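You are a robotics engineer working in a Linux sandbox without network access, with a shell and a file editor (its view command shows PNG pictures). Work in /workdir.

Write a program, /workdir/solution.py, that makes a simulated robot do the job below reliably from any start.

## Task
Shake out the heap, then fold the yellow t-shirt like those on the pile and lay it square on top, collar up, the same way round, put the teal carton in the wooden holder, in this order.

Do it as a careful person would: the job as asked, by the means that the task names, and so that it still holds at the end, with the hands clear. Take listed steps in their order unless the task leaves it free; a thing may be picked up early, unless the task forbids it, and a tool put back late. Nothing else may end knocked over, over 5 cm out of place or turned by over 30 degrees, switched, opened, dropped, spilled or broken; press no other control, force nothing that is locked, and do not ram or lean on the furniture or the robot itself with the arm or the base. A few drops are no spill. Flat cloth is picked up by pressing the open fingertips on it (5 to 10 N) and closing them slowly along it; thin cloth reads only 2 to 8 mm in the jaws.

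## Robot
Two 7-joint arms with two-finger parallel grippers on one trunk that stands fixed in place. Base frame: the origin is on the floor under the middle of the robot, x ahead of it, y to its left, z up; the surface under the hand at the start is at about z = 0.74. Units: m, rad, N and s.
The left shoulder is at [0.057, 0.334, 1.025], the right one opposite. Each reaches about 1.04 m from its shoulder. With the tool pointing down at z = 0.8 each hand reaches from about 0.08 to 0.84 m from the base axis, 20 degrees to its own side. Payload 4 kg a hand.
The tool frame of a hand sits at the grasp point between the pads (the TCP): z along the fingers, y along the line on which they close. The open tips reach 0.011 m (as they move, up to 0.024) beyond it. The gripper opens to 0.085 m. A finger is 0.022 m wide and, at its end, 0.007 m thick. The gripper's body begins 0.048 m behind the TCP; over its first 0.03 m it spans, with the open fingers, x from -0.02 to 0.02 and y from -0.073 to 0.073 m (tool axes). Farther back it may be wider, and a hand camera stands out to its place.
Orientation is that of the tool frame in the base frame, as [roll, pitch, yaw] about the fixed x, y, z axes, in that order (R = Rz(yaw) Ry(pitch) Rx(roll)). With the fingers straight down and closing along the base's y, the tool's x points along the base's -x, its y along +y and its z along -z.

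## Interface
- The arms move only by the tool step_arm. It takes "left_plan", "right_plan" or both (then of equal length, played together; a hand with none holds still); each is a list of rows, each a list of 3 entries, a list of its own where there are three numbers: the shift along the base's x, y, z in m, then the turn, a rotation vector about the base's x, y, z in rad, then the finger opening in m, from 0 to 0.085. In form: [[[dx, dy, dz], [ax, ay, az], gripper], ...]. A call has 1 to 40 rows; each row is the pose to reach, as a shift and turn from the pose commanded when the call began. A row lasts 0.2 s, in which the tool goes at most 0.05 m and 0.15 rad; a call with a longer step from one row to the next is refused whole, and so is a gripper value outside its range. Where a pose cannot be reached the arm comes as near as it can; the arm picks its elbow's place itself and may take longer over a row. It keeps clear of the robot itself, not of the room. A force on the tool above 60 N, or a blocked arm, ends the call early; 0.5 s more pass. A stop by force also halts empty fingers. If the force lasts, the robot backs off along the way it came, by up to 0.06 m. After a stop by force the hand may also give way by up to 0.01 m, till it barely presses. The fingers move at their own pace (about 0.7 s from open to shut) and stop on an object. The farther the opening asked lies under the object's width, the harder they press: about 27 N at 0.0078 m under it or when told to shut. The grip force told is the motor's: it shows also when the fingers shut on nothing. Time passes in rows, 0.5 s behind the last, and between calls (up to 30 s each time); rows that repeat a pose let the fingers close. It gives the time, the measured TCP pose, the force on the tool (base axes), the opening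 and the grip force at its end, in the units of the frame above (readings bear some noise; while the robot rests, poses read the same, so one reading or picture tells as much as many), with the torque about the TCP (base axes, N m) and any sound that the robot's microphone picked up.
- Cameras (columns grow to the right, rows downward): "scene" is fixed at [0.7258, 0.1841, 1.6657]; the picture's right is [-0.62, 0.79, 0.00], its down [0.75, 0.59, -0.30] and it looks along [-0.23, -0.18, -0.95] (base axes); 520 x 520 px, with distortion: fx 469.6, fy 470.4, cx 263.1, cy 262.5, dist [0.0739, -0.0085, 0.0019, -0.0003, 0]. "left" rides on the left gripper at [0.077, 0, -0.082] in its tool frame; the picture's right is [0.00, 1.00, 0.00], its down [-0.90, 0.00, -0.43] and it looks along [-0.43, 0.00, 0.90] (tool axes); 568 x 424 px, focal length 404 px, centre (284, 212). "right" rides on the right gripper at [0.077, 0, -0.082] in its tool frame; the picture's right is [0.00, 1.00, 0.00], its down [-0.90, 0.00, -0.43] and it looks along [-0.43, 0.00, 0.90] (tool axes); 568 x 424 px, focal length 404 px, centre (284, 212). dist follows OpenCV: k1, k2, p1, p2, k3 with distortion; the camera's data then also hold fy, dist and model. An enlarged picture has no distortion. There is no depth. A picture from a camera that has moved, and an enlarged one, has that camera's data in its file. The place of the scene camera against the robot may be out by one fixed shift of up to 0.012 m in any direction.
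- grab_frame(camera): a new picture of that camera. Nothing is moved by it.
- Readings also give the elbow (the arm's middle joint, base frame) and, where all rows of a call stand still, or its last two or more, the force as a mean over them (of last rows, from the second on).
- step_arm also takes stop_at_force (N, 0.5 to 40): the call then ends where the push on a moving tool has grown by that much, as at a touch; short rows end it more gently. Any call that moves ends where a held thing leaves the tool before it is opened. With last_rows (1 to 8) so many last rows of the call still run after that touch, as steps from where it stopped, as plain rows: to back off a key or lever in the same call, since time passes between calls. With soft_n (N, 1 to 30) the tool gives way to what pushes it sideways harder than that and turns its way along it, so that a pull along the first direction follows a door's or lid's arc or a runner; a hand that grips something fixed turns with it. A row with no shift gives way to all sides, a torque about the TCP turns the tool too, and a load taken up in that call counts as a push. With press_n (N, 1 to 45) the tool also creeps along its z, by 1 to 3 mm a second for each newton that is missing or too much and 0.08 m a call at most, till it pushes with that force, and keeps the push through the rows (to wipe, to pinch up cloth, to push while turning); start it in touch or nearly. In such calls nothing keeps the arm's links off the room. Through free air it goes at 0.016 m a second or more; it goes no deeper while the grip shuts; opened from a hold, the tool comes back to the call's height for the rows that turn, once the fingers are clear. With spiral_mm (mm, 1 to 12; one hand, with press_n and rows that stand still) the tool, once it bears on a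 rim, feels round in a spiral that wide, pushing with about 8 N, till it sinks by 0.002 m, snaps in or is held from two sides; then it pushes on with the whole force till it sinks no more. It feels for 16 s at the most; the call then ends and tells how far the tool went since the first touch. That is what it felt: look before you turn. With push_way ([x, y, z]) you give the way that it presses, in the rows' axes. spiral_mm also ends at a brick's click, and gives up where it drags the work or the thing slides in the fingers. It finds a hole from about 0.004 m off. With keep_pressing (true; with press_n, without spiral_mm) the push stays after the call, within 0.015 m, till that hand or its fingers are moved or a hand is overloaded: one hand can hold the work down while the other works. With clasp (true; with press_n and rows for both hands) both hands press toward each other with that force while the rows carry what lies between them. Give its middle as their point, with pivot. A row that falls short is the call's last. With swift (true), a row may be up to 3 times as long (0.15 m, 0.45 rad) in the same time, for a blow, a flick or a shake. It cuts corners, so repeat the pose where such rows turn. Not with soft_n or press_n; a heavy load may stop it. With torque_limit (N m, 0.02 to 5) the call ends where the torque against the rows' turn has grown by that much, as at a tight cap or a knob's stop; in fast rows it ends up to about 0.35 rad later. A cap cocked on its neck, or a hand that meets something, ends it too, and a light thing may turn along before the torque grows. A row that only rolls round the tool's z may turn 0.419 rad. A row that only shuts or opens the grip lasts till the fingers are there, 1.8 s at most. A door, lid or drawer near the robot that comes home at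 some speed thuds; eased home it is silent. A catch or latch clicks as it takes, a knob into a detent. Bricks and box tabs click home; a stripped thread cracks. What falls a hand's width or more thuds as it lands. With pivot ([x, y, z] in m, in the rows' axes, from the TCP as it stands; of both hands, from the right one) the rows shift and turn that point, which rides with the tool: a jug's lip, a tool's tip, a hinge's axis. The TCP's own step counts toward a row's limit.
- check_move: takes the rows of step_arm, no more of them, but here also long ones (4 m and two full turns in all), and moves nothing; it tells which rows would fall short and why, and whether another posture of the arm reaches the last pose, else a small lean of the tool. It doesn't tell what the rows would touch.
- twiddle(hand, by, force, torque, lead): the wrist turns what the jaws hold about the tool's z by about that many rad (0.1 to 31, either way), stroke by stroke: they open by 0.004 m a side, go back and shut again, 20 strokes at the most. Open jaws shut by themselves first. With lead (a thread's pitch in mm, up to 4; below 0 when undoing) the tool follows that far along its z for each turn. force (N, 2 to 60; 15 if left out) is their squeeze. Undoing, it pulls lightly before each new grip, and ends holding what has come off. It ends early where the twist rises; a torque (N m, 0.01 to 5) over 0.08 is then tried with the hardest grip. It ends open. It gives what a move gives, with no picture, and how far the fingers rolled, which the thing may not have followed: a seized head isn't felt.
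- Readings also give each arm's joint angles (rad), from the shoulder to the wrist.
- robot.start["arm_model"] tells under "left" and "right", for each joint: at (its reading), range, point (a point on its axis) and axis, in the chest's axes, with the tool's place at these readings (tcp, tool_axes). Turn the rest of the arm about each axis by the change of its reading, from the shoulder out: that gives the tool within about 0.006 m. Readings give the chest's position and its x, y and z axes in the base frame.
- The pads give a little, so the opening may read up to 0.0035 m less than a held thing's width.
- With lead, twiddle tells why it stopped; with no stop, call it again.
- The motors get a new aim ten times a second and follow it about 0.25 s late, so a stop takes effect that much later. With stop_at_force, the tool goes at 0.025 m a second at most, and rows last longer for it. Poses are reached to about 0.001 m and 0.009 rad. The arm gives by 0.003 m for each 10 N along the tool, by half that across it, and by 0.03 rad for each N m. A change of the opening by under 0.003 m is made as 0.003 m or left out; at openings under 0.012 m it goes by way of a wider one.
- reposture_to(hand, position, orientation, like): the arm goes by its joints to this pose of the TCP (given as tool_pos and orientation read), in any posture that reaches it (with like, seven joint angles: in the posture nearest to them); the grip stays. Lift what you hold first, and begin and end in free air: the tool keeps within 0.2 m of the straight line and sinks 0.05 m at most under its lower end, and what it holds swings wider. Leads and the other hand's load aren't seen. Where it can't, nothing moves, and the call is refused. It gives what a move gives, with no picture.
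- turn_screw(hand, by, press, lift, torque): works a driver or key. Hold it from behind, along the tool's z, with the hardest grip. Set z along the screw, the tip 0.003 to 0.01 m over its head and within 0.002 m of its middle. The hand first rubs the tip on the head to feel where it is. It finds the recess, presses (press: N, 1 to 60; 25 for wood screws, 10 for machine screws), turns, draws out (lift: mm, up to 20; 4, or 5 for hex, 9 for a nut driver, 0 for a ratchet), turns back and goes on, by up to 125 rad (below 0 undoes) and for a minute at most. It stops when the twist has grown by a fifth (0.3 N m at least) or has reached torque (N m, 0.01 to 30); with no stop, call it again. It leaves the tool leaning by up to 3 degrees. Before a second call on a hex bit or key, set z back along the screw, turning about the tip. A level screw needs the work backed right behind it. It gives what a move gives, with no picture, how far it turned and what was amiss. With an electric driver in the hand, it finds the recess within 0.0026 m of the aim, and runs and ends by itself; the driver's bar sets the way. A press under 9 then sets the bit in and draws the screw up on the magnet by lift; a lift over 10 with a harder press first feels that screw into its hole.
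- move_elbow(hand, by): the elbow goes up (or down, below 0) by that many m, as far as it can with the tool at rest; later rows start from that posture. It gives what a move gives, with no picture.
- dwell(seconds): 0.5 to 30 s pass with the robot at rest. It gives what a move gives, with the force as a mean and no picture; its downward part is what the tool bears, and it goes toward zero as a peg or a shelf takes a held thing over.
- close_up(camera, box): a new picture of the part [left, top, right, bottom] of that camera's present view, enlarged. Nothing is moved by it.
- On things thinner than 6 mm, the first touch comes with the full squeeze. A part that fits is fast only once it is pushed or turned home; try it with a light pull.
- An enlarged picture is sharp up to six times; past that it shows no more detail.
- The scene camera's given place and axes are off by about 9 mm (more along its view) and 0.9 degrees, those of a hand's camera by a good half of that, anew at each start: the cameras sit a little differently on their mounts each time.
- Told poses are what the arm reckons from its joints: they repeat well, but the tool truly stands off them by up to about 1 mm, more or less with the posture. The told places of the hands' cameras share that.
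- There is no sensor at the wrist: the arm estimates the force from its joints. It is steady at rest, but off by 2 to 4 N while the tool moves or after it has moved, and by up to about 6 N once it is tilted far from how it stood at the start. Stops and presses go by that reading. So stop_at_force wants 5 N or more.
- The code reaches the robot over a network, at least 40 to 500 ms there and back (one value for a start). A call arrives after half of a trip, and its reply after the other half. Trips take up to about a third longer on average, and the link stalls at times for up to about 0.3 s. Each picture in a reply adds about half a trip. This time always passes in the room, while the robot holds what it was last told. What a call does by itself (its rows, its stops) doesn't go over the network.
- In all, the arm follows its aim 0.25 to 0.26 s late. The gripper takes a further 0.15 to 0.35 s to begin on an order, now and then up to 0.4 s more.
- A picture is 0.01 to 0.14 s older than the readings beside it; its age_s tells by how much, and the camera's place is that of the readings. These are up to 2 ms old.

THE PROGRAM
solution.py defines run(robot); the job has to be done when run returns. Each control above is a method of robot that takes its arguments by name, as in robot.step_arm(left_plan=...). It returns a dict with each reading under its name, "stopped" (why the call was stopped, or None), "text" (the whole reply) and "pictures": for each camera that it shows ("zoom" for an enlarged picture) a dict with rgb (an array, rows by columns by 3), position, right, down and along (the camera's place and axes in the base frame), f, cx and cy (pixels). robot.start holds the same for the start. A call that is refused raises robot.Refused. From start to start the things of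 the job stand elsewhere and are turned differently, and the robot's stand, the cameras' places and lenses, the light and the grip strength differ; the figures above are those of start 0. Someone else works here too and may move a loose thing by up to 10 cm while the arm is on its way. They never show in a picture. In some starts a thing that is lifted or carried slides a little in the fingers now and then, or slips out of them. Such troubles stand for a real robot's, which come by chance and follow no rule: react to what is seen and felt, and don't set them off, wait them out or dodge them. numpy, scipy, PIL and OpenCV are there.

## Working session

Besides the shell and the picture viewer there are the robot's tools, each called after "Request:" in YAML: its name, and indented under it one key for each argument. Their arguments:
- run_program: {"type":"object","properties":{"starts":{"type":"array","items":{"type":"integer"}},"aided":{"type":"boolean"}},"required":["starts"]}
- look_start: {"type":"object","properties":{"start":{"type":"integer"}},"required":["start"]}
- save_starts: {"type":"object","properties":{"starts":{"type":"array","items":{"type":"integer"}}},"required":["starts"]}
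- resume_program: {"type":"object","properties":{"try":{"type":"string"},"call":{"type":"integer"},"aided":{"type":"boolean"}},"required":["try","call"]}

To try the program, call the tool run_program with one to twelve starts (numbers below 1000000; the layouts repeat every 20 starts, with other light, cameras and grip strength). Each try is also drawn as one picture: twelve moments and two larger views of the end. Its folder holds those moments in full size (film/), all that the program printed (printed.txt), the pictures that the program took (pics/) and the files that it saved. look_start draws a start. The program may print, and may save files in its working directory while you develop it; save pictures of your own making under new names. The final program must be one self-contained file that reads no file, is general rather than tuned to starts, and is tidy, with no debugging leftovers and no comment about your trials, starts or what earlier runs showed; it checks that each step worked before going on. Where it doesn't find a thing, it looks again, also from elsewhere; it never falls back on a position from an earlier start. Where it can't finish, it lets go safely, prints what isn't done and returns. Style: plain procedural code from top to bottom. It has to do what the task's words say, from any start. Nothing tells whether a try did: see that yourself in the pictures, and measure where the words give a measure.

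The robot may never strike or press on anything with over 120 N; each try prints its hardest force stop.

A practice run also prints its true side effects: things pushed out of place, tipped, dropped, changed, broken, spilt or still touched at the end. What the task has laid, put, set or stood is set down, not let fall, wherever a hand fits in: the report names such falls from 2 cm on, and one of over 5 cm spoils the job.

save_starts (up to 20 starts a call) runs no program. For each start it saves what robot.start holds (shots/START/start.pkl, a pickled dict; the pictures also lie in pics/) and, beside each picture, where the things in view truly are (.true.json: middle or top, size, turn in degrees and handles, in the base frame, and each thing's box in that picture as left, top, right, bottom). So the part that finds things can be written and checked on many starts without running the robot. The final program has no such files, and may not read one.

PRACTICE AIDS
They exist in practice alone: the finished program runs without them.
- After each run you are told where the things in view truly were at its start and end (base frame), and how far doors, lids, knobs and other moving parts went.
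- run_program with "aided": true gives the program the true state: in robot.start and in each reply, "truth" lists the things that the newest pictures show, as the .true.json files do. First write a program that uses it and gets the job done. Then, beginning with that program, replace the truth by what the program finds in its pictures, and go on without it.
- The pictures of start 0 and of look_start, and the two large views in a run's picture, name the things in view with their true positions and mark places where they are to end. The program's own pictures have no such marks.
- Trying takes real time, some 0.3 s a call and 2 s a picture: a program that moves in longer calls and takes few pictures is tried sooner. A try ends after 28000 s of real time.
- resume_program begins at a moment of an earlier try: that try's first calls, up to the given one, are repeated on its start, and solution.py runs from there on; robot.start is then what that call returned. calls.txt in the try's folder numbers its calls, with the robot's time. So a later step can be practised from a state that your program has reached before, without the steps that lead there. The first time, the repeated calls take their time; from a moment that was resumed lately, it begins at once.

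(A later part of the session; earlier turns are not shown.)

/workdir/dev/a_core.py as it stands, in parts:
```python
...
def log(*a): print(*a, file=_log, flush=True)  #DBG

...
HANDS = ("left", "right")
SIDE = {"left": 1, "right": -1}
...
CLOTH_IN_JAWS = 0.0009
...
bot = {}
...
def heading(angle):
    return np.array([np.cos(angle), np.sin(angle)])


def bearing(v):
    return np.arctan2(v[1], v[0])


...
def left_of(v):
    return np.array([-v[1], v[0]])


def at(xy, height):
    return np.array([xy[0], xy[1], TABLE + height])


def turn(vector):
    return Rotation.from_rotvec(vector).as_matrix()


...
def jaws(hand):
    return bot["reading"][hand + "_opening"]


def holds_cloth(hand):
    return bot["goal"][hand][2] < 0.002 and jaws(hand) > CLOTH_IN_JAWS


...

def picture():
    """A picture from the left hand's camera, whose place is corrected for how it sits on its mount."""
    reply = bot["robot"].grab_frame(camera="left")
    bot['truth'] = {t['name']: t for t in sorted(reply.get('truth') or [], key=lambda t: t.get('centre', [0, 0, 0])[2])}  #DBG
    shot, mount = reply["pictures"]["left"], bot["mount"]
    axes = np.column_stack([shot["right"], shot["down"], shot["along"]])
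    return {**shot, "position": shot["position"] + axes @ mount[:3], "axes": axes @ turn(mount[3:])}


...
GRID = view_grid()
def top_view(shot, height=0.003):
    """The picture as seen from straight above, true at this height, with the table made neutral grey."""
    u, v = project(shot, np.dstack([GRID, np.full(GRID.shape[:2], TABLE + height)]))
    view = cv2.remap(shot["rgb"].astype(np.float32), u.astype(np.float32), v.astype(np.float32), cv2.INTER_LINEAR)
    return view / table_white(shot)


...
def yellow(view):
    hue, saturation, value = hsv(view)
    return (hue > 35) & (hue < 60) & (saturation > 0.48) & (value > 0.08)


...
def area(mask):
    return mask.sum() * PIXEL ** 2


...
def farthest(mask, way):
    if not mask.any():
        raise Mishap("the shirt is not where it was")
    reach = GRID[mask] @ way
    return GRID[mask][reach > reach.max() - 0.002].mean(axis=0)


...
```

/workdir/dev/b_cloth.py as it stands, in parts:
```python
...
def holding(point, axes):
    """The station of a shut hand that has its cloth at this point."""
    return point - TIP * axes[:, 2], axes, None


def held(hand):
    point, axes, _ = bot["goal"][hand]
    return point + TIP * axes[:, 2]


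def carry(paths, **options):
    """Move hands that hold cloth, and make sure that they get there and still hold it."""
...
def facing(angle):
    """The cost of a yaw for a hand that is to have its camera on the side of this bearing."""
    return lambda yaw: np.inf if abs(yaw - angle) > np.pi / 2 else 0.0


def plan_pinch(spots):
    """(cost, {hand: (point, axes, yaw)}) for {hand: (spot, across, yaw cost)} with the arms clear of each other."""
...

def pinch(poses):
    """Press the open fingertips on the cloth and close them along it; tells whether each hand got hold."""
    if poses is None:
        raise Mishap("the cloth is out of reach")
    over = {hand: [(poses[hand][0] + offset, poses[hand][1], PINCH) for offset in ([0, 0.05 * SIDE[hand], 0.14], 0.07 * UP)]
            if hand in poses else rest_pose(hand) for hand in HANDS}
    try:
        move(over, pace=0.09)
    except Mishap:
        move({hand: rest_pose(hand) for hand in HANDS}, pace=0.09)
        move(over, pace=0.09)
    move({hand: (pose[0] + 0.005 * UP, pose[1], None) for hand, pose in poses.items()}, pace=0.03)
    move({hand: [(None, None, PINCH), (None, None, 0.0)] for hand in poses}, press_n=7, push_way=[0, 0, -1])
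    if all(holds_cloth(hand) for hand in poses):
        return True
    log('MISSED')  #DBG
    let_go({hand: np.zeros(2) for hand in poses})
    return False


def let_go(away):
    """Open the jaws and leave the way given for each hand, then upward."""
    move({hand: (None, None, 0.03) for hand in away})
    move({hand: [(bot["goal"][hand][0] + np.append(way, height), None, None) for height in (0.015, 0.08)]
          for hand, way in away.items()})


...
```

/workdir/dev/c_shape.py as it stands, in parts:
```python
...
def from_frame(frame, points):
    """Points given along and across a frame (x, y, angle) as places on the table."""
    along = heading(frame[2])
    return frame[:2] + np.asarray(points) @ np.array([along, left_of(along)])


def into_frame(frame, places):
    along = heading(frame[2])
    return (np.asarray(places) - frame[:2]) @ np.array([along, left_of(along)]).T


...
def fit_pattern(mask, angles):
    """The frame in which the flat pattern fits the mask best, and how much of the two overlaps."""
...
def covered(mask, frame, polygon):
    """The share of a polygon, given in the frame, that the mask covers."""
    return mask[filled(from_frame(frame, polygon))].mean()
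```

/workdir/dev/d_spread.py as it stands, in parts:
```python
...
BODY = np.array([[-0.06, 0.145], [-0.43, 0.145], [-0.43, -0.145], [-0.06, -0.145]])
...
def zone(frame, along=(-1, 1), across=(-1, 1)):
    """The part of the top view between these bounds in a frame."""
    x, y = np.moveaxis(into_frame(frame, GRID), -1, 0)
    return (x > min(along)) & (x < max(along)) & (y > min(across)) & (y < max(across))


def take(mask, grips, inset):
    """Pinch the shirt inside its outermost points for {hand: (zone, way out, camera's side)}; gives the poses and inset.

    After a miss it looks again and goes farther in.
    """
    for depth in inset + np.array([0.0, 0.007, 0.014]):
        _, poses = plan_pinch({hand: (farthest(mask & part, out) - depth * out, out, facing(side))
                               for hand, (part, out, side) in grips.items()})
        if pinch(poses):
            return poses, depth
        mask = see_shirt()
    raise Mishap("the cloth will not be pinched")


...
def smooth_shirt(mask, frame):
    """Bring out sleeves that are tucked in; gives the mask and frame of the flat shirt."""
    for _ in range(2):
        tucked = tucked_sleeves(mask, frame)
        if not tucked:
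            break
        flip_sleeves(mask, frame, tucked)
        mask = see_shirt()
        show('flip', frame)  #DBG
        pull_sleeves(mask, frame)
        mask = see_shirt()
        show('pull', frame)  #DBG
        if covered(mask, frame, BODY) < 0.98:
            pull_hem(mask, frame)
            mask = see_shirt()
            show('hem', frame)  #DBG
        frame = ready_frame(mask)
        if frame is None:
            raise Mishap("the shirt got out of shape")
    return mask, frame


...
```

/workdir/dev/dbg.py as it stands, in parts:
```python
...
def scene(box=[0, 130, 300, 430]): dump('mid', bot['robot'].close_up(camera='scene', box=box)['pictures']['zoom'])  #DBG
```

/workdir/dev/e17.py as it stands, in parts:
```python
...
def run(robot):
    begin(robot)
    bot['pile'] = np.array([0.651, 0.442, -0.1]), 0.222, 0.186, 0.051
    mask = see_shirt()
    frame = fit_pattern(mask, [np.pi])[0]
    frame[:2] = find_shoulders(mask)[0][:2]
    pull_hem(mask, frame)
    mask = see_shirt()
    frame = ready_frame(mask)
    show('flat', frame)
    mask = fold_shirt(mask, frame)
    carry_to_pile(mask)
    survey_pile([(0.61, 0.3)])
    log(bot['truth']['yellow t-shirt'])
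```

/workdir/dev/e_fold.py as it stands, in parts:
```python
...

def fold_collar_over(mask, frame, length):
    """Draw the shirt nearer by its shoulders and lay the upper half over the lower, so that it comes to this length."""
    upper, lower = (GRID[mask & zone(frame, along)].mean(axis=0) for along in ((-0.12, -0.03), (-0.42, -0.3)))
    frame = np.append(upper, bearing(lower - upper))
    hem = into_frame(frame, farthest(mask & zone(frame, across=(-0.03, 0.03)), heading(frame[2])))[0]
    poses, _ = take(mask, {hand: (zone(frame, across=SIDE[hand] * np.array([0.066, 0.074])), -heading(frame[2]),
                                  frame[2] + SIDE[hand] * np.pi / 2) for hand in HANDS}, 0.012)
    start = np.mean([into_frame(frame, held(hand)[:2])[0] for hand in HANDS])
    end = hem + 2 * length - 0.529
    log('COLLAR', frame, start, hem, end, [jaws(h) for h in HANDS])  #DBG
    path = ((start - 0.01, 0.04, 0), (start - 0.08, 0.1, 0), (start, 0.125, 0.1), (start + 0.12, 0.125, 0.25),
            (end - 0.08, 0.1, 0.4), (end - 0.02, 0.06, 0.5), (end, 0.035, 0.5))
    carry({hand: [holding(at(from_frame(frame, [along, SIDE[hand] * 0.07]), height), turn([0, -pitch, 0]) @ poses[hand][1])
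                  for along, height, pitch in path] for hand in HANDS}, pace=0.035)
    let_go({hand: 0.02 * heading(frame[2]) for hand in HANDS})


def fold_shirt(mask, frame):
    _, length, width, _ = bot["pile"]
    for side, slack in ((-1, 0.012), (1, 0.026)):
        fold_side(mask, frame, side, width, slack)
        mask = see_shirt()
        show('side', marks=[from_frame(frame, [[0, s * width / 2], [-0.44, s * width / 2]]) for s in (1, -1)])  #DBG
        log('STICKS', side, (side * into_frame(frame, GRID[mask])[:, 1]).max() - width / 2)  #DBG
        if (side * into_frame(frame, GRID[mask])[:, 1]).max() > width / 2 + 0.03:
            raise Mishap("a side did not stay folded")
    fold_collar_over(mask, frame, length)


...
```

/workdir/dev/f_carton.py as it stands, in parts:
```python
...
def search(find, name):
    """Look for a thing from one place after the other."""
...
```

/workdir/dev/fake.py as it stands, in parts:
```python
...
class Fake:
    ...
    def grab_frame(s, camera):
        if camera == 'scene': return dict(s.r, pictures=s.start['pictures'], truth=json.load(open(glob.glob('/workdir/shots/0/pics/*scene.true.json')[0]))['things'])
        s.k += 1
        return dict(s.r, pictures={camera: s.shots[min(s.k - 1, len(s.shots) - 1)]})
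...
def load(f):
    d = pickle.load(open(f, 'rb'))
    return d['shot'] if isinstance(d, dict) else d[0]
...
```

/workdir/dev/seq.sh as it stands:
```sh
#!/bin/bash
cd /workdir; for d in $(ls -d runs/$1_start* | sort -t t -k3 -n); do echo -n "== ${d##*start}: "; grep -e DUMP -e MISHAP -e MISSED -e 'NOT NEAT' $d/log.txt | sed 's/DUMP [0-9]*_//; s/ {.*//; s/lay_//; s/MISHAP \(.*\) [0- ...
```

View /workdir/view/m.jpg

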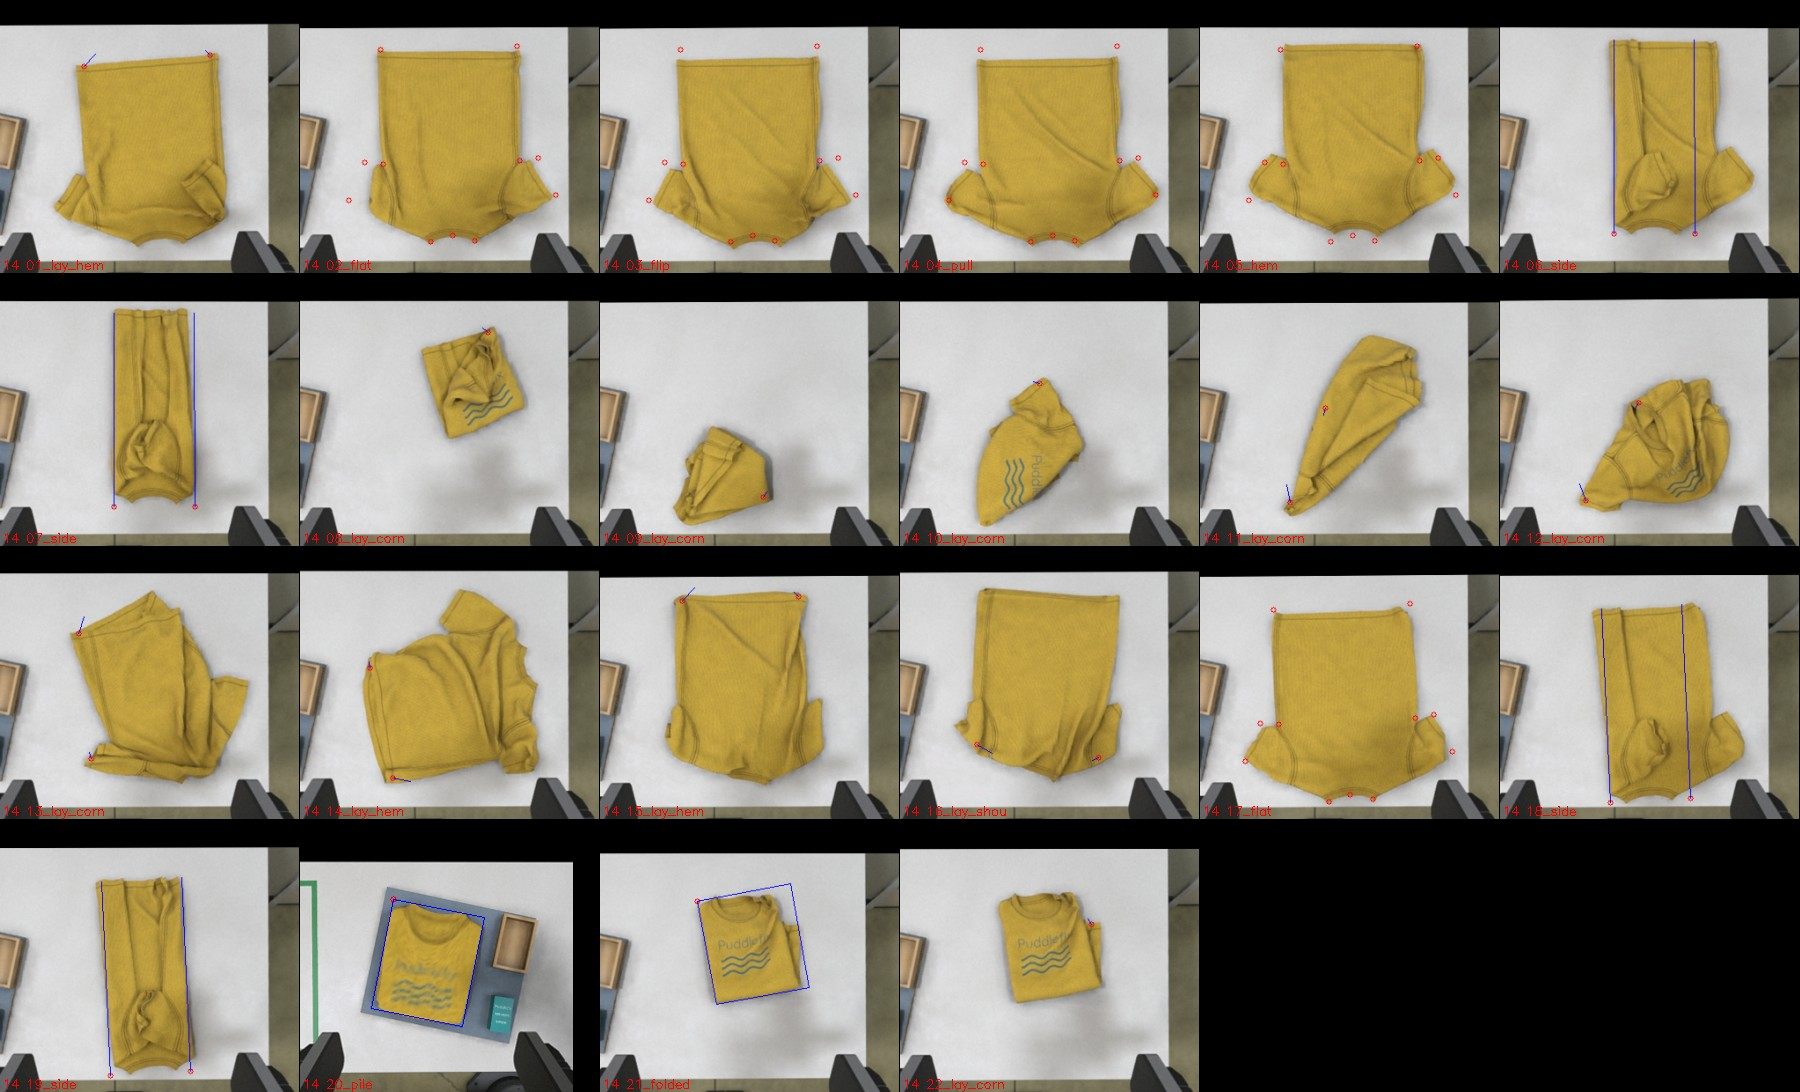

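```bash
cd /workdir; sed -n 535,563p runs/040_start14/log.txt | cut -c1-200; ls runs/040_start14/pics | tail -12; bash dev/seq.sh 030; bash dev/seq.sh 031; grep -h '^COLLAR' runs/03[01]_start*/log.txt | sed 's/.*\[/[/' | tr '\n' ' '
```

```text
  rows 9 gap 0.041
  l t=749.7 w4 [ 0.486 -0.02   0.831] e0.001 r0.01 0.0352 [-0.4, 1.0, -0.1] [1.0, 0.8, 0.5, 1.4, -0.4, 1.0, -2.1] 
  r t=749.7 w4 [ 0.499 -0.151  0.826] e0.007 r0.01 0.0352 [-1.6, 0.4, -1.1] [0.5, 0.6, 0.3, 1.8, -0.4, 0.8, -1.4] 
  rows 3 gap 0.041
  l t=750.9 w4 [ 0.486 -0.021  0.767] e0.001 r0.01 0.0352 [0.0, 0.7, 3.5] [1.0, 0.9, 0.5, 1.5, -0.5, 0.9, -2.0] 
  r t=750.9 w4 [ 0.502 -0.152  0.766] e0.003 r0.01 0.036 [-0.7, -0.9, 8.7] [0.5, 0.8, 0.2, 1.8, -0.5, 0.6, -1.3] 
  rows 2 gap 0.041
  l t=753.0 w20 [ 0.489 -0.02   0.768] e0.002 r0.01 0.0 [-0.1, 1.9, 7.5] [0.9, 0.9, 0.5, 1.5, -0.5, 0.9, -2.0] 
  r t=753.0 w20 [ 0.502 -0.151  0.768] e0.002 r0.02 0.004 [2.2, 1.6, 7.7] [0.5, 0.8, 0.2, 1.8, -0.5, 0.6, -1.3] 
MISSED
  rows 1 gap 0.042
  l t=755.8 w23 [ 0.488 -0.02   0.769] e0.003 r0.01 0.03 [-1.2, 2.0, 0.9] [0.9, 0.9, 0.5, 1.5, -0.5, 0.9, -2.0] 
  r t=755.8 w23 [ 0.502 -0.15   0.769] e0.003 r0.02 0.03 [-0.6, 1.5, -1.4] [0.5, 0.8, 0.2, 1.8, -0.5, 0.6, -1.3] 
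  rows 3 gap 0.042
  l t=757.7 w11 [ 0.487 -0.02   0.844] e0.003 r0.01 0.03 [-0.6, 1.8, -0.1] [1.0, 0.8, 0.5, 1.4, -0.4, 1.0, -2.1] 
  r t=757.7 w11 [ 0.499 -0.152  0.843] e0.004 r0.01 0.03 [-0.7, 1.0, 0.3] [0.5, 0.6, 0.3, 1.7, -0.4, 0.8, -1.4] 
  rows 9 gap 0.042
  l t=760.3 w3 [ 0.554 -0.04   1.248] e0.003 r0.01 0.0852 [0.4, 4.2, 0.0] [0.8, 0.5, -0.1, 0.7, 0.4, 1.6, -0.8] 
  r t=760.3 w3 [ 0.517 -0.351  1.028] e0.004 r0.01 0.0852 [-0.1, 1.2, 0.0] [-0.4, 0.3, -0.5, 1.6, 0.2, 1.1, -0.1] 
  rows 9 gap 0.044
  l t=763.7 w4 [ 0.489 -0.018  0.831] e0.003 r0.01 0.0348 [-0.9, 0.4, -0.1] [1.0, 0.8, 0.6, 1.4, -0.5, 1.0, -2.0] 
  r t=763.7 w4 [ 0.509 -0.151  0.83 ] e0.005 r0.01 0.0352 [-1.0, 1.3, -0.4] [0.4, 0.7, 0.2, 1.7, -0.3, 0.8, -1.5] 
  rows 3 gap 0.044
  l t=764.9 w5 [ 0.49  -0.018  0.767] e0.002 r0.01 0.0352 [-1.2, 2.2, 5.7] [1.0, 0.9, 0.5, 1.5, -0.5, 0.9, -2.0] 
  r t=764.9 w5 [ 0.51  -0.15   0.767] e0.004 r0.01 0.0356 [1.0, 1.2, 5.1] [0.4, 0.8, 0.2, 1.8, -0.4, 0.6, -1.4] 
  rows 2 gap 0.044
  l t=770.6 w55 [ 0.492 -0.019  0.769] e0.002 r0.01 0.0024 [1.3, 1.1, 6.9] [1.0, 0.9, 0.5, 1.5, -0.5, 0.9, -2.0] 
  r t=770.6 w55 [ 0.51  -0.15   0.768] e0.003 r0.01 0.004 [0.0, 2.5, 7.8] [0.4, 0.8, 0.2, 1.8, -0.4, 0.6, -1.4] 
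COLLAR [ 0.53851663 -0.08377789  0.09135003] -0.03759644510514034 0.36259438385380854 0.2755943838538085 [0.0024, 0.004]
333_left.json
333_left.png
340_left.json
340_left.png
349_left.json
349_left.png
351_left.json
351_left.png
353_left.json
353_left.png
358_left.json
358_left.png
== 0: pile hull hull hull side sh hull wrong side hull hull side side sh hull hull hull wrong wrong look look look 
== 1: pile hull [the cloth slipped] hull hull hull wrong hull wrong hull wrong hull hull wrong wrong wrong wrong wrong wrong wrong wrong wrong look look look 
== 2: pile hull MISSED hull hull hull wrong wrong wrong wrong wrong wrong wrong wrong wrong wrong wrong wrong wrong wrong wrong look look look 
== 3: pile hull hull hull wrong hull wrong hull wrong wrong wrong wrong wrong wrong wrong wrong wrong wrong wrong wrong wrong look look look 
== 5: pile hull hull hull hull hull hull wrong hull wrong wrong wrong wrong wrong wrong wrong wrong wrong wrong wrong wrong look look look 
== 6: pile hull hull hull side sh hull hull hull sh sh flat flip pull hem side side MISSED MISSED folded done look look look look look look look look 
== 7: pile hull hull hull side hull side side side side side side side side side side side side side side look look look 
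== 8: pile hull hull hull side sh hull hull sh hull sh hull sh hull sh hull sh hull look look look look look look look look look look look look look look look look 
== 9: pile hull hull hull hull side sh hull hull sh hull sh hull sh sh flat flip pull hem side side folded done look look look 
== 10: pile hull hull MISSED hull MISSED hull hull hull hull hull hull [the cloth slipped] hull wrong wrong wrong wrong wrong wrong wrong wrong wrong look look look 
== 11: pile hull hull side sh hull hull hull hull wrong MISSED wrong [the cloth slipped] hull hull sh hull hull hull hull hull hull look look look 
== 12: pile hull hull MISSED hull hull side side side side side side side side side hull side sh hull hull hull look look look 
== 0: pile corn corn corn shou flat flip pull hem side side folded done NOT NEAT look look look look look look 
== 1: pile corn corn side corn side shou flat [the shirt is not where it was] flat flip pull [an arm was held up] shou flat flip pull hem [the shirt got out of shape] side shou shou flat side side folded done look look look 
== 2: pile corn corn side shou flat side side folded done look look look 
== 3: pile corn shou corn corn shou flat flip pull hem side side folded done look look look 
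== 4: pile corn corn coll side shou flat side side folded done NOT NEAT look look look 
== 7: pile corn corn corn corn coll side shou flat flip pull hem [the shirt got out of shape] side shou flat side side [the cloth slipped] corn corn shou side shou flat flip pull hem side side folded done look look look 
== 13: pile corn corn corn side shou flat side side folded done look look look 
== 14: pile corn corn corn side shou flat flip pull hem [the shirt got out of shape] shou flat [the shirt is not where it was] flat [the shirt is not where it was] flat [the shirt is not where it was] flat [the shirt is not where it was] flat [the shirt is not where it was] flat [the shirt is not where it was] flat [the shirt is not where it was] flat [the shirt is not where it was] flat [the shirt is not where it was] flat [the shirt is not where it was] flat [the shirt is not where it was] flat [the shirt is not where it was] flat [the shirt is not where it was] flat [the shirt is not where it was] flat [the shirt is not where it was] flat [the shirt is not where it was] flat [the shirt is not where it was] look look look 
== 15: pile corn corn corn shou flat flip pull hem side side MISSED folded done look look look 
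== 16: pile corn corn coll side shou flat flip pull hem [the shirt got out of shape] side shou flat flip pull hem side side MISSED folded done look look look 
== 17: pile corn corn corn coll side MISSED side shou flat flip pull hem [the shirt got out of shape] side shou shou side shou shou side shou shou side look look look 
== 18: pile corn corn coll side MISSED side shou shou side shou shou side shou shou side shou shou side shou shou look look look 
[0.0035, 0.0048] [0.0031, 0.0047] [0.004, 0.0044] [0.0027, 0.0041] [0.0028, 0.0021] [0.0025, 0.0084] [0.0044, 0.0044] [0.0033, 0.0029] [0.0015, 0.0027] [0.0032, 0.0027] [0.0041, 0.0017] [0.0035, 0.0055] 
```

```bash
cd /workdir; python3 - <<'E'
import cv2,numpy as np,glob
fs=['runs/040_start14/pics/%s_left.png'%n for n in ('333','340')]
fs2=sorted(glob.glob('runs/040_start14/pics/*_left.png'))
print([f[-12:-9] for f in fs2])
ims=[cv2.resize(cv2.imread(f),None,fx=1.4,fy=1.4,interpolation=cv2.INTER_CUBIC) for f in fs+['runs/040_start14/pics/353_left.png']]
cv2.imwrite('view/m.jpg',np.hstack([i[:,100:700] for i in ims]))
E
tail -40 runs/040_start14/calls.txt | cut -c1-150
```

```text
['117', '119', '134', '143', '152', '161', '173', '181', '192', '203', '214', '225', '241', '256', '272', '286', '300', '315', '323', '333', '340', '349', '351', '353', '358']
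276 725.3 s step_arm
277 727.7 s step_arm
278 731.4 s step_arm
279 734.4 s step_arm
280 736.3 s step_arm
281 743.0 s reposture_to
282 746.2 s step_arm
283 746.3 s grab_frame
284 749.7 s step_arm
285 750.9 s step_arm
286 753.0 s step_arm
287 755.8 s step_arm
288 757.7 s step_arm
289 760.3 s step_arm
290 760.4 s grab_frame
291 763.7 s step_arm
292 764.9 s step_arm
293 770.6 s step_arm
294 775.4 s step_arm
295 776.8 s step_arm
296 777.9 s step_arm
297 781.0 s step_arm
298 781.1 s grab_frame
299 782.5 s step_arm
300 782.6 s grab_frame
301 785.4 s step_arm
302 785.5 s grab_frame
303 787.3 s step_arm
304 790.3 s step_arm
305 792.0 s step_arm
306 794.3 s step_arm
307 794.4 s grab_frame
308 797.5 s step_arm
309 798.7 s step_arm
310 800.5 s step_arm
311 804.4 s step_arm
312 808.4 s step_arm
313 813.0 s step_arm
314 814.2 s step_arm
315 815.4 s step_arm
```

View /workdir/view/m.jpg

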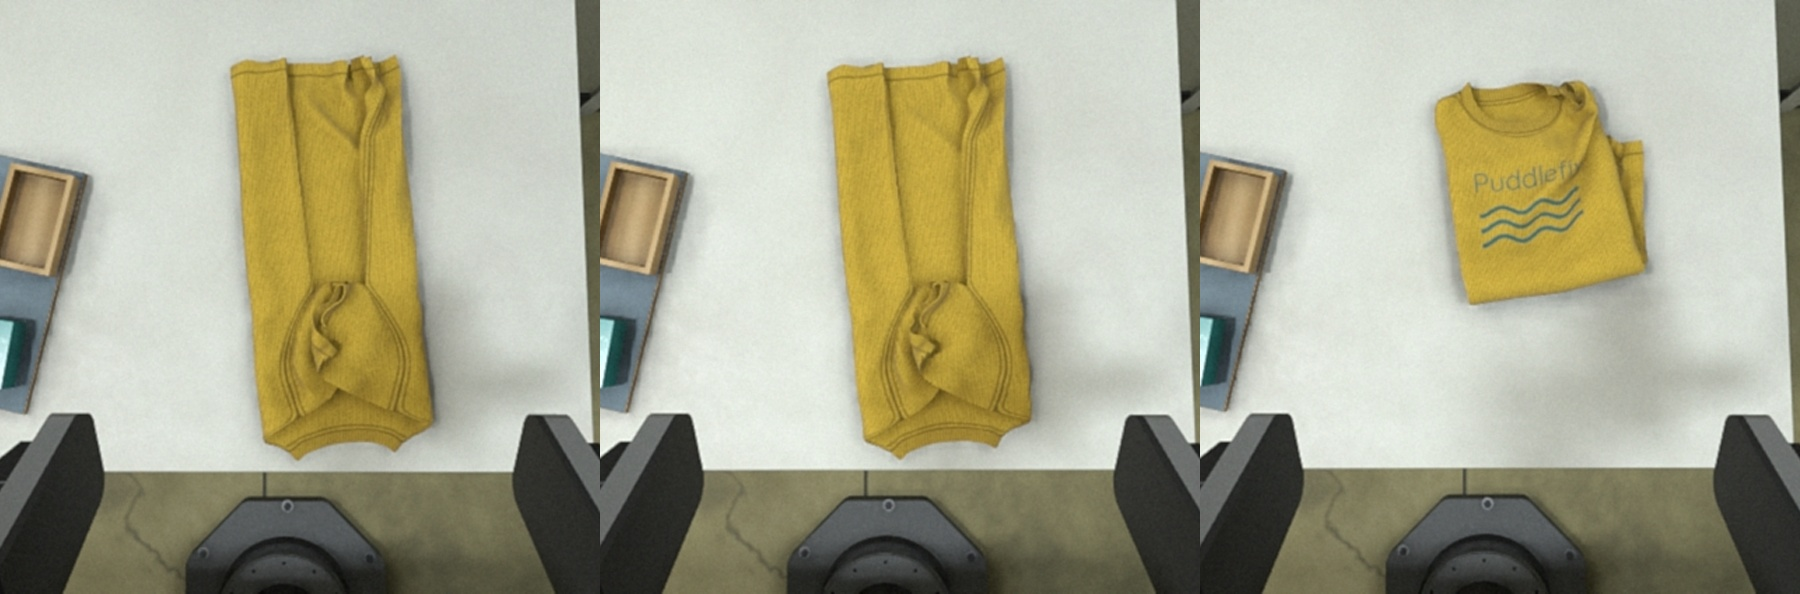

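```bash
cd /workdir; python3 - <<'E'
import glob,re,pickle,numpy as np,cv2,json
for d in sorted(glob.glob('runs/03[01]_start*')+glob.glob('runs/040_*')):
    fs=sorted(glob.glob(d+'/[0-9]*.pkl'))
    L=open(d+'/log.txt').read().split('\n')
    cols=[l for l in L if l.startswith('COLLAR')]
    for i,f in enumerate(fs):
        if 'folded' in f:
            j=max(k for k in range(i) if 'side' in fs[k] and 'lay' not in fs[k])
            a=pickle.load(open(fs[j],'rb'))['truth']['yellow t-shirt']; b=pickle.load(open(f,'rb'))['truth']['yellow t-shirt']
            ha=np.mean(a['own_corners'][:2],0); hb=np.mean(b['own_corners'][:2],0)
            fr=np.array(re.search(r'\[(.*?)\]',cols[-1]).group(1).split(),float)
            u=np.array([np.cos(fr[2]),np.sin(fr[2])]); v=np.array([-u[1],u[0]])
            print(d[5:], 'hem moved along %.3f across %.3f'%((hb-ha)[:2]@u,(hb-ha)[:2]@v), 'neck across %.3f before %.3f'%((np.array(b['neck'][:2])-fr[:2])@v,(np.array(a['neck'][:2])-fr[:2])@v), [l for l in L if l.startswith('FOLDED')][-1].split(']')[1][:60].split()[:3] and ' '.join(x[:5] for x in [l for l in L if l.startswith('FOLDED')][-1].split(']')[1].split()[:3]))
ims=[]
for s in range(20):
    g=glob.glob('shots/%d/pics/*scene.png'%s)
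    if g: ims.append(cv2.resize(cv2.imread(g[0]),(300,300),interpolation=cv2.INTER_AREA))
print(len(ims))
while len(ims)%5: ims.append(ims[0]*0)
cv2.imwrite('view/m.jpg',np.vstack([np.hstack(ims[i:i+5]) for i in range(0,len(ims),5)]))
E
```

```text
030_start6 hem moved along -0.108 across -0.018 neck across 0.008 before 0.005 0.240 0.200 0.895
030_start9 hem moved along -0.091 across 0.001 neck across 0.004 before 0.007 0.237 0.191 0.904
031_start0 hem moved along -0.096 across 0.010 neck across -0.009 before -0.002 0.229 0.193 0.909
031_start1 hem moved along -0.099 across 0.003 neck across -0.007 before 0.001 0.236 0.175 0.931
031_start13 hem moved along -0.101 across 0.007 neck across -0.025 before -0.024 0.231 0.181 0.891
031_start15 hem moved along -0.098 across -0.014 neck across -0.007 before -0.003 0.238 0.182 0.911
031_start16 hem moved along -0.103 across 0.042 neck across -0.016 before -0.011 0.237 0.180 0.941
031_start2 hem moved along -0.092 across 0.011 neck across -0.013 before -0.008 0.231 0.195 0.911
031_start3 hem moved along -0.090 across 0.011 neck across -0.001 before -0.001 0.230 0.175 0.942
031_start4 hem moved along -0.101 across 0.010 neck across -0.004 before -0.005 0.240 0.181 0.915
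031_start7 hem moved along -0.093 across -0.004 neck across 0.005 before 0.005 0.224 0.178 0.930
040_start14 hem moved along -0.104 across -0.028 neck across 0.002 before 0.003 0.239 0.214 0.845
20
```

View /workdir/view/m.jpg

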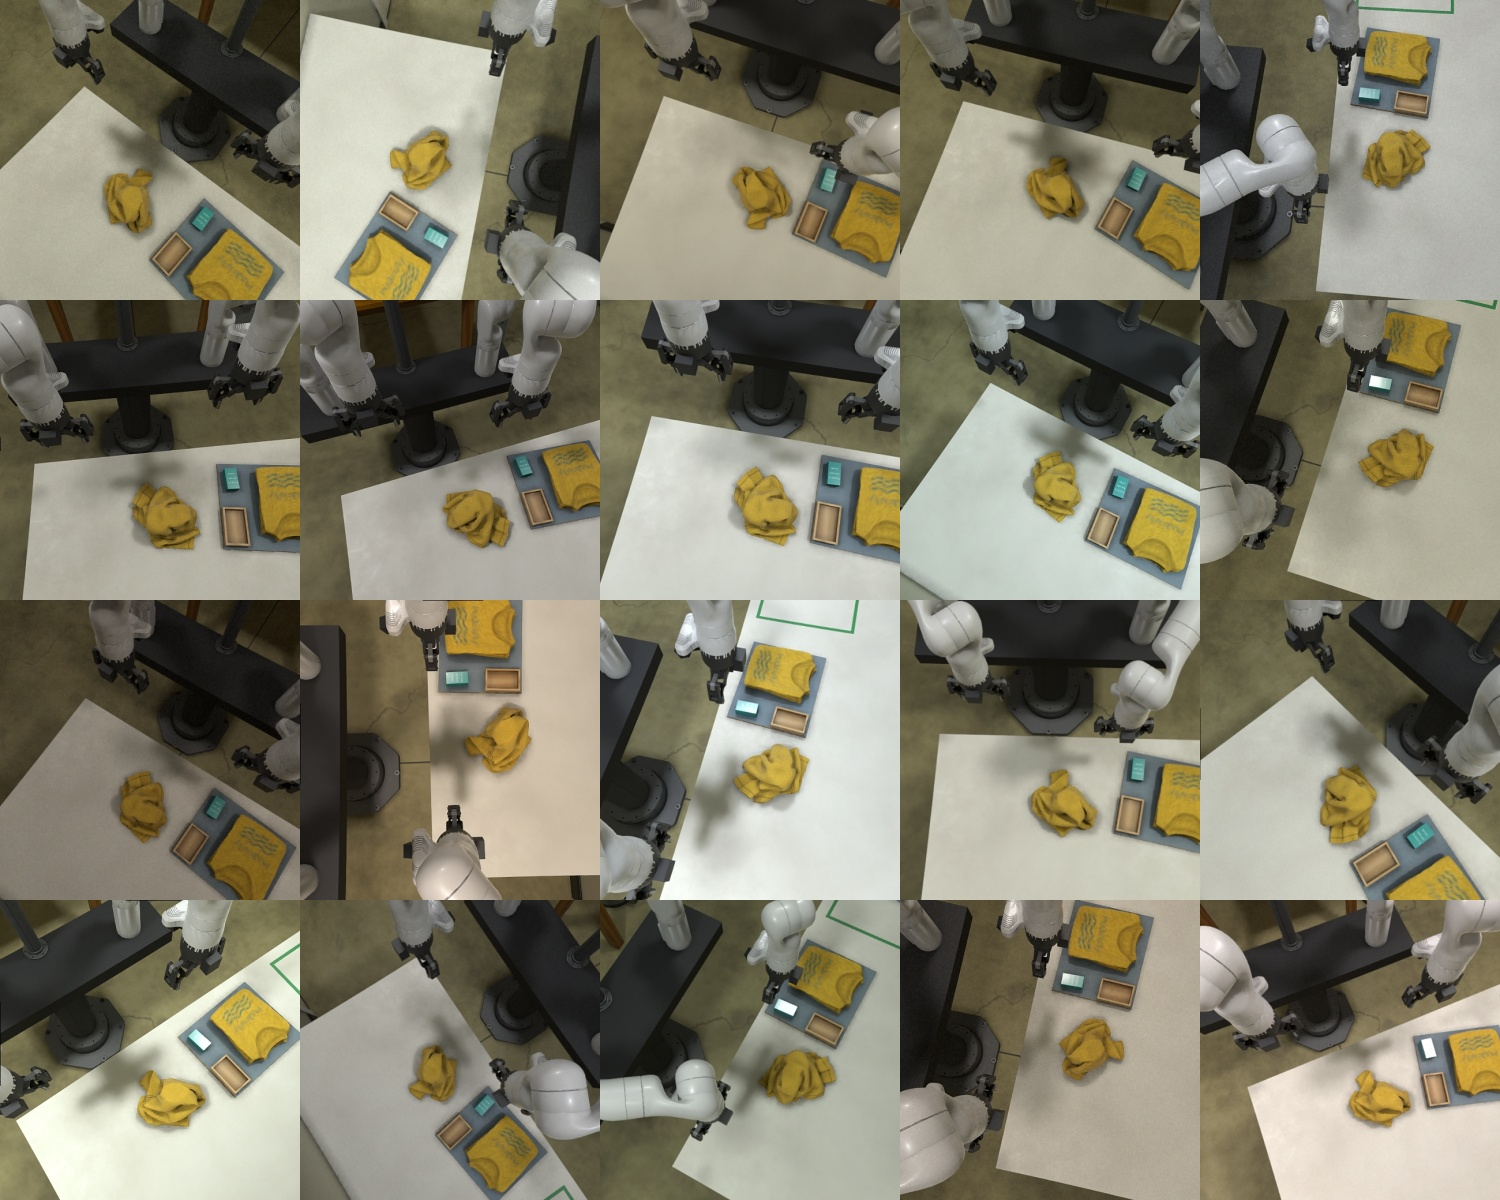

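```bash
cd /workdir; python3 - <<'E'
import glob,re,numpy as np,json
for d in sorted(glob.glob('runs/03[01]_start*')+glob.glob('runs/040_*')):
    L=open(d+'/log.txt').read().split('\n')
    for i,l in enumerate(L):
        if l.startswith('COLLAR'):
            j=max(k for k in range(i) if L[k].startswith('DUMP'))
            out=[]
            for k in range(j,i):
                if L[k].startswith('  rows 2 '):
                    for q in (k+1,k+2):
                        m=re.search(r'\[(.*?)\] e\S+ r\S+ (\S+) \[(.*?)\]',L[q]); p=m.group(1).split()
                        m0=re.search(r'\[(.*?)\] e\S+ r\S+ (\S+) \[(.*?)\]',L[q-3]); 
                        out.append('%s x%s z%s j%s f0 %s'%(L[q][2],p[0],p[2],m.group(2),m0.group(3).split(',')[2]))
            print(d[5:],' | '.join(out))
for s in range(20):
    c=json.load(open(glob.glob('shots/%d/pics/*scene.json'%s)[0]))
    A=np.column_stack([c['right'],c['down'],c['along']]); P=np.array(c['position'])
    def ok(x,y):
        r,dn,z=(np.array([x,y,0.74])-P)@A; u=c['cx']+c['f']*r/z; v=c['cy']+c['f']*dn/z
        return 0<u<2*c['cx'] and 0<v<2*c['cy']
    print(s,np.round(P,2),round(max(x for x in np.arange(.6,1.2,.01) if ok(x,-.22) and ok(x,.08)),2),end='; ')
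E
```

```text
030_start6 l x0.529 z0.768 j0.0 f0  6.0 | r x0.528 z0.769 j0.0044 f0  4.9 | l x0.531 z0.768 j0.0 f0  3.6 | r x0.534 z0.768 j0.0077 f0  2.3 | l x0.536 z0.768 j0.0035 f0  3.1 | r x0.543 z0.768 j0.0048 f0  3.2
030_start9 l x0.537 z0.768 j0.0031 f0  5.3 | r x0.538 z0.768 j0.0047 f0  4.3
031_start0 l x0.551 z0.768 j0.004 f0  7.6 | r x0.546 z0.768 j0.0044 f0  9.9
031_start1 l x0.498 z0.768 j0.0027 f0  5.5 | r x0.498 z0.769 j0.0041 f0  10.9
031_start13 l x0.51 z0.768 j0.0028 f0  6.5 | r x0.496 z0.768 j0.0021 f0  9.4
031_start15 l x0.542 z0.769 j0.0003 f0  5.0 | r x0.538 z0.768 j0.0037 f0  7.7 | l x0.541 z0.768 j0.0025 f0  2.7 | r x0.553 z0.768 j0.0084 f0  1.4
031_start16 l x0.523 z0.768 j0.0004 f0  7.6 | r x0.516 z0.768 j0.0059 f0  0.9 | l x0.525 z0.768 j0.0044 f0  4.2 | r x0.514 z0.768 j0.0044 f0  2.6
031_start2 l x0.51 z0.768 j0.0033 f0  1.8 | r x0.512 z0.768 j0.0029 f0  6.2
031_start3 l x0.541 z0.768 j0.0015 f0  0.1 | r x0.553 z0.768 j0.0027 f0  6.9
031_start4 l x0.504 z0.769 j0.0032 f0  8.1 | r x0.505 z0.768 j0.0027 f0  10.2
031_start7 l x0.503 z0.768 j0.0041 f0  5.4 | r x0.494 z0.768 j0.0017 f0  6.4
031_start7 l x0.522 z0.768 j0.0035 f0  7.7 | r x0.529 z0.768 j0.0055 f0  8.3
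040_start14 l x0.548 z0.768 j0.0016 f0  6.2 | r x0.542 z0.768 j0.0052 f0  9.4
040_start14 l x0.489 z0.768 j0.0 f0  3.5 | r x0.502 z0.768 j0.004 f0  8.7 | l x0.492 z0.769 j0.0024 f0  5.7 | r x0.51 z0.768 j0.004 f0  5.1
0 [0.73 0.18 1.67] 1.01; 1 [0.56 0.09 1.69] 1.1; 2 [0.6  0.03 1.69] 1.05; 3 [0.77 0.09 1.66] 1.03; 4 [ 0.56 -0.35  1.98] 1.0; 5 [0.86 0.01 1.64] 0.89; 6 [ 0.82 -0.05  1.64] 0.85; 7 [0.76 0.04 1.66] 0.92; 8 [0.78 0.11 1.66] 1.07; 9 [ 0.59 -0.11  1.69] 1.03; 10 [0.7  0.12 1.67] 1.03; 11 [ 0.5  -0.05  1.69] 0.97; 12 [ 0.67 -0.21  1.65] 0.99; 13 [0.82 0.04 2.01] 0.95; 14 [0.75 0.19 1.64] 1.0; 15 [ 0.73 -0.06  1.68] 0.83; 16 [0.61 0.09 1.7 ] 1.1; 17 [ 0.67 -0.25  2.  ] 0.93; 18 [ 0.57 -0.05  1.7 ] 1.04; 19 [ 0.68 -0.03  1.67] 0.9; 
```

```bash
cd /workdir; mkdir -p dev/old/v4; cp dev/[a-h]_*.py dev/old/v4/; python3 - <<'E'
import re
def sub(f,a,b):
    s=open(f).read(); assert s.count(a)==1,(f,a,s.count(a)); open(f,'w').write(s.replace(a,b))
sub('dev/a_core.py','''def picture():
    """A picture from the left hand's camera, whose place is corrected for how it sits on its mount."""
    reply = bot["robot"].grab_frame(camera="left")
''','''def picture(camera="left"):
    """A new picture; the place of the left hand's camera is corrected for how it sits on its mount."""
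    reply = bot["robot"].grab_frame(camera=camera)
''')
sub('dev/a_core.py','''    shot, mount = reply["pictures"]["left"], bot["mount"]
''','''    shot, mount = reply["pictures"][camera], bot["mount"] * (camera == "left")
''')
sub('dev/b_cloth.py','''def pinch(poses):
    """Press the open fingertips on the cloth and close them along it; tells whether each hand got hold."""
''','''def pinch(poses, least=CLOTH_IN_JAWS):
    """Press the open fingertips on the cloth and close them along it; tells whether each hand holds this much of it."""
''')
sub('dev/b_cloth.py','''    if all(holds_cloth(hand) for hand in poses):
        return True
''','''    if all(jaws(hand) > least for hand in poses):
        return True
''')
sub('dev/d_spread.py','''def take(mask, grips, inset):
    """Pinch the shirt inside its outermost points for {hand: (zone, way out, camera's side)}; gives the poses and inset.

    After a miss it looks again and goes farther in.
    """
    for depth in inset + np.array([0.0, 0.007, 0.014]):
        _, poses = plan_pinch({hand: (farthest(mask & part, out) - depth * out, out, facing(side))
                               for hand, (part, out, side) in grips.items()})
        if pinch(poses):
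            return poses, depth
''','''def take(mask, grips, inset, lean=0.0, least=CLOTH_IN_JAWS):
    """Pinch the shirt inside its outermost points for {hand: (zone, way out, camera's side)}; gives the poses and inset.

    A lean lowers the outer finger. After a miss it looks again and goes farther in.
    """
    for deeper, enough in ((0.0, least), (0.006, least), (0.013, CLOTH_IN_JAWS)):
        _, poses = plan_pinch({hand: (farthest(mask & part, out) - (inset + deeper) * out, out, facing(side))
                               for hand, (part, out, side) in grips.items()})
        poses = poses and {hand: (point, turn(lean * np.append(left_of(grips[hand][1]), 0)) @ axes, yaw)
                           for hand, (point, axes, yaw) in poses.items()}
        if pinch(poses, enough):
            return poses, inset + deeper
''')
sub('dev/d_spread.py','''        if covered(mask, frame, BODY) < 0.98:
''','''        frame = fit_pattern(mask, [np.pi])[0]
        if covered(mask, frame, BODY) < 0.98:
''')
s=open('dev/e_fold.py').read()
a=s.index('def fold_collar_over'); b=s.index('def fold_shirt')
s=s[:a]+'''def off_centre(frame, mask=None):
    """How far to the left of a frame's axis the lower half of the shirt lies, in a mask or else for the scene camera."""
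    mask = yellow(top_view(picture("scene"))) if mask is None else mask
    part = mask & zone(frame, (0.265, 0.335), (-0.16, 0.16))
    log('OFFCENTRE', area(part), into_frame(frame, GRID[part])[:, 1].mean() if part.any() else None)  #DBG
    return into_frame(frame, GRID[part])[:, 1].mean() if area(part) > 0.01 else np.nan


def fold_collar_over(mask, frame, length):
    """Draw the shirt nearer by its shoulders and lay the upper half over the lower, so that it comes to this length."""
    upper, lower = (GRID[mask & zone(frame, along)].mean(axis=0) for along in ((-0.12, -0.03), (-0.42, -0.3)))
    frame = np.append(upper, bearing(lower - upper))
    poses, _ = take(mask, {hand: (zone(frame, across=SIDE[hand] * np.array([0.066, 0.074])), -heading(frame[2]),
                                  frame[2] + SIDE[hand] * np.pi / 2) for hand in HANDS}, 0.009, lean=0.12, least=0.002)
    left, right = (into_frame(frame, held(hand)[:2])[0] for hand in HANDS)
    frame[:2] = from_frame(frame, [(left + right) / 2 - 0.08, 0])
    hem = into_frame(frame, farthest(mask & zone(frame, across=(-0.03, 0.03)), heading(frame[2])))[0]
    end = hem + 2 * length - 0.529
    log('COLLAR', frame, left, right, hem, end, [jaws(h) for h in HANDS])  #DBG

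    def follow(path, lead):
        """Carry the shoulders along (along, height, pitch, share of the left hand's lead) in the frame."""
        carry({hand: [holding(at(from_frame(frame, [along + SIDE[hand] * share * lead / 2, SIDE[hand] * 0.07]), height),
                              turn([0, -pitch, 0]) @ poses[hand][1]) for along, height, pitch, share in path]
               for hand in HANDS}, pace=0.035)

    camera_error = off_centre(frame) - off_centre(frame, mask)
    follow(((0.07, 0.04, 0, 1), (0, 0.1, 0, 1)), left - right)
    swung = np.nan_to_num(off_centre(frame) - camera_error) / 0.3
    log('SWUNG', swung)  #DBG
    frame[2] += swung
    follow(((0.08, 0.125, 0.1, 0.5), (0.2, 0.125, 0.25, -0.5), (end - 0.08, 0.1, 0.4, -1), (end - 0.02, 0.06, 0.5, -1),
            (end, 0.035, 0.5, -1)), left - right + 0.14 * swung)
    let_go({hand: 0.02 * heading(frame[2]) for hand in HANDS})


'''+s[b:]
open('dev/e_fold.py','w').write(s)
E
cat dev/lib.py | head -30; grep -n grab_frame runs/031_start15/calls.txt | tail -14; grep -n -B3 MISSED runs/031_start15/log.txt | cut -c1-100; grep -e CAL -e PILE runs/031_start15/log.txt | cut -c1-200; cat dev/e29.py | head -20
```

```text
import os,sys,glob,pickle
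_cwd=os.getcwd(); os.makedirs('/tmp/fake',exist_ok=True); os.chdir('/tmp/fake')
exec(''.join(open(f).read() for f in sorted(glob.glob('/workdir/dev/[a-h]_*.py'))))
os.chdir(_cwd)
def load(f):
    d=pickle.load(open(f,'rb'))
    if isinstance(d,dict) and 'shot' in d and 'axes' not in d['shot']: d['shot']['axes']=np.column_stack([d['shot'][k] for k in ('right','down','along')])
    return d
def bgr(view): return np.clip(view[:,:,::-1]*215,0,255).astype(np.uint8).copy()
def mont(ims,c,name='/workdir/view/m.jpg'):
    ims=list(ims)
    while len(ims)%c: ims.append(ims[0]*0)
    cv2.imwrite(name,np.vstack([np.hstack(ims[i:i+c]) for i in range(0,len(ims),c)]),[cv2.IMWRITE_JPEG_QUALITY,90])
81:81 208.5 s grab_frame
89:89 223.4 s grab_frame
98:98 239.2 s grab_frame
107:107 261.9 s grab_frame
115:115 284.3 s grab_frame
122:122 300.8 s grab_frame
130:130 322.7 s grab_frame
143:143 360.9 s grab_frame
145:145 363.4 s grab_frame
147:147 365.4 s grab_frame
148:148 365.8 s grab_frame
150:150 368.5 s grab_frame
160:160 385.3 s grab_frame
161:161 385.6 s grab_frame
298-  rows 2 gap 0.040
299-  l t=294.4 w68 [ 0.542 -0.03   0.769] e0.002 r0.01 0.0003 [0.9, 0.4, 7.8] [0.8, 1.0, 0.5, 1.3, 
300-  r t=294.4 w68 [ 0.538 -0.16   0.768] e0.002 r0.01 0.0037 [2.1, 0.4, 6.6] [0.8, 0.9, 0.7, 1.7, 
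301:MISSED
CAL [-2.8 -3.3 -3.8  4.1 -5.6  0.8] 1115 846
PILE (array([0.62909019, 0.43100825, 0.09065879]), np.float64(0.22000182529568302), np.float64(0.1828822539404385)) 0.04499999999999997 {'name': 'folded yellow t-shirt', 'centre': [0.63, 0.43, 0.78], 

def tz(name):
    r = bot['robot'].grab_frame(camera='scene')
    bot['truth'] = {t['name']: t for t in r['truth']}
    log(name, truly(bot['fr']))


def run(robot):
    begin(robot)
    bot['mount'] = np.array([2.5, 0.8, -1.7, -4.3, -2.7, -1.8]) / 1000
    bot['pile'] = np.array([0.6604, 0.447, -0.0624]), 0.2218, 0.1836, 0.045
    bot['board'] = zone(bot['pile'][0], (-0.15, 0.15), (-0.2, 1))
    mask, frame, length = see_folded()
    bot['fr'] = frame
    axes = aim(0, 0.4)
    for along, across, opening in ((0.0, 0, 0.04), (0.0, 0, 0.085), (0.025, 0, 0.02), (-0.025, 0, 0.05), (0, 0, 0.003)):
        point = at(from_frame(frame, [along, across]), 0) - fingertips(axes, opening)
        move({'left': (point + 0.06 * UP, axes, opening)}, pace=0.09)
        move({'left': (point + 0.006 * UP, axes, opening)}, pace=0.015, rest=1)
        move({'left': (point + 0.07 * UP, axes, opening)}, pace=0.04, rest=2)
```

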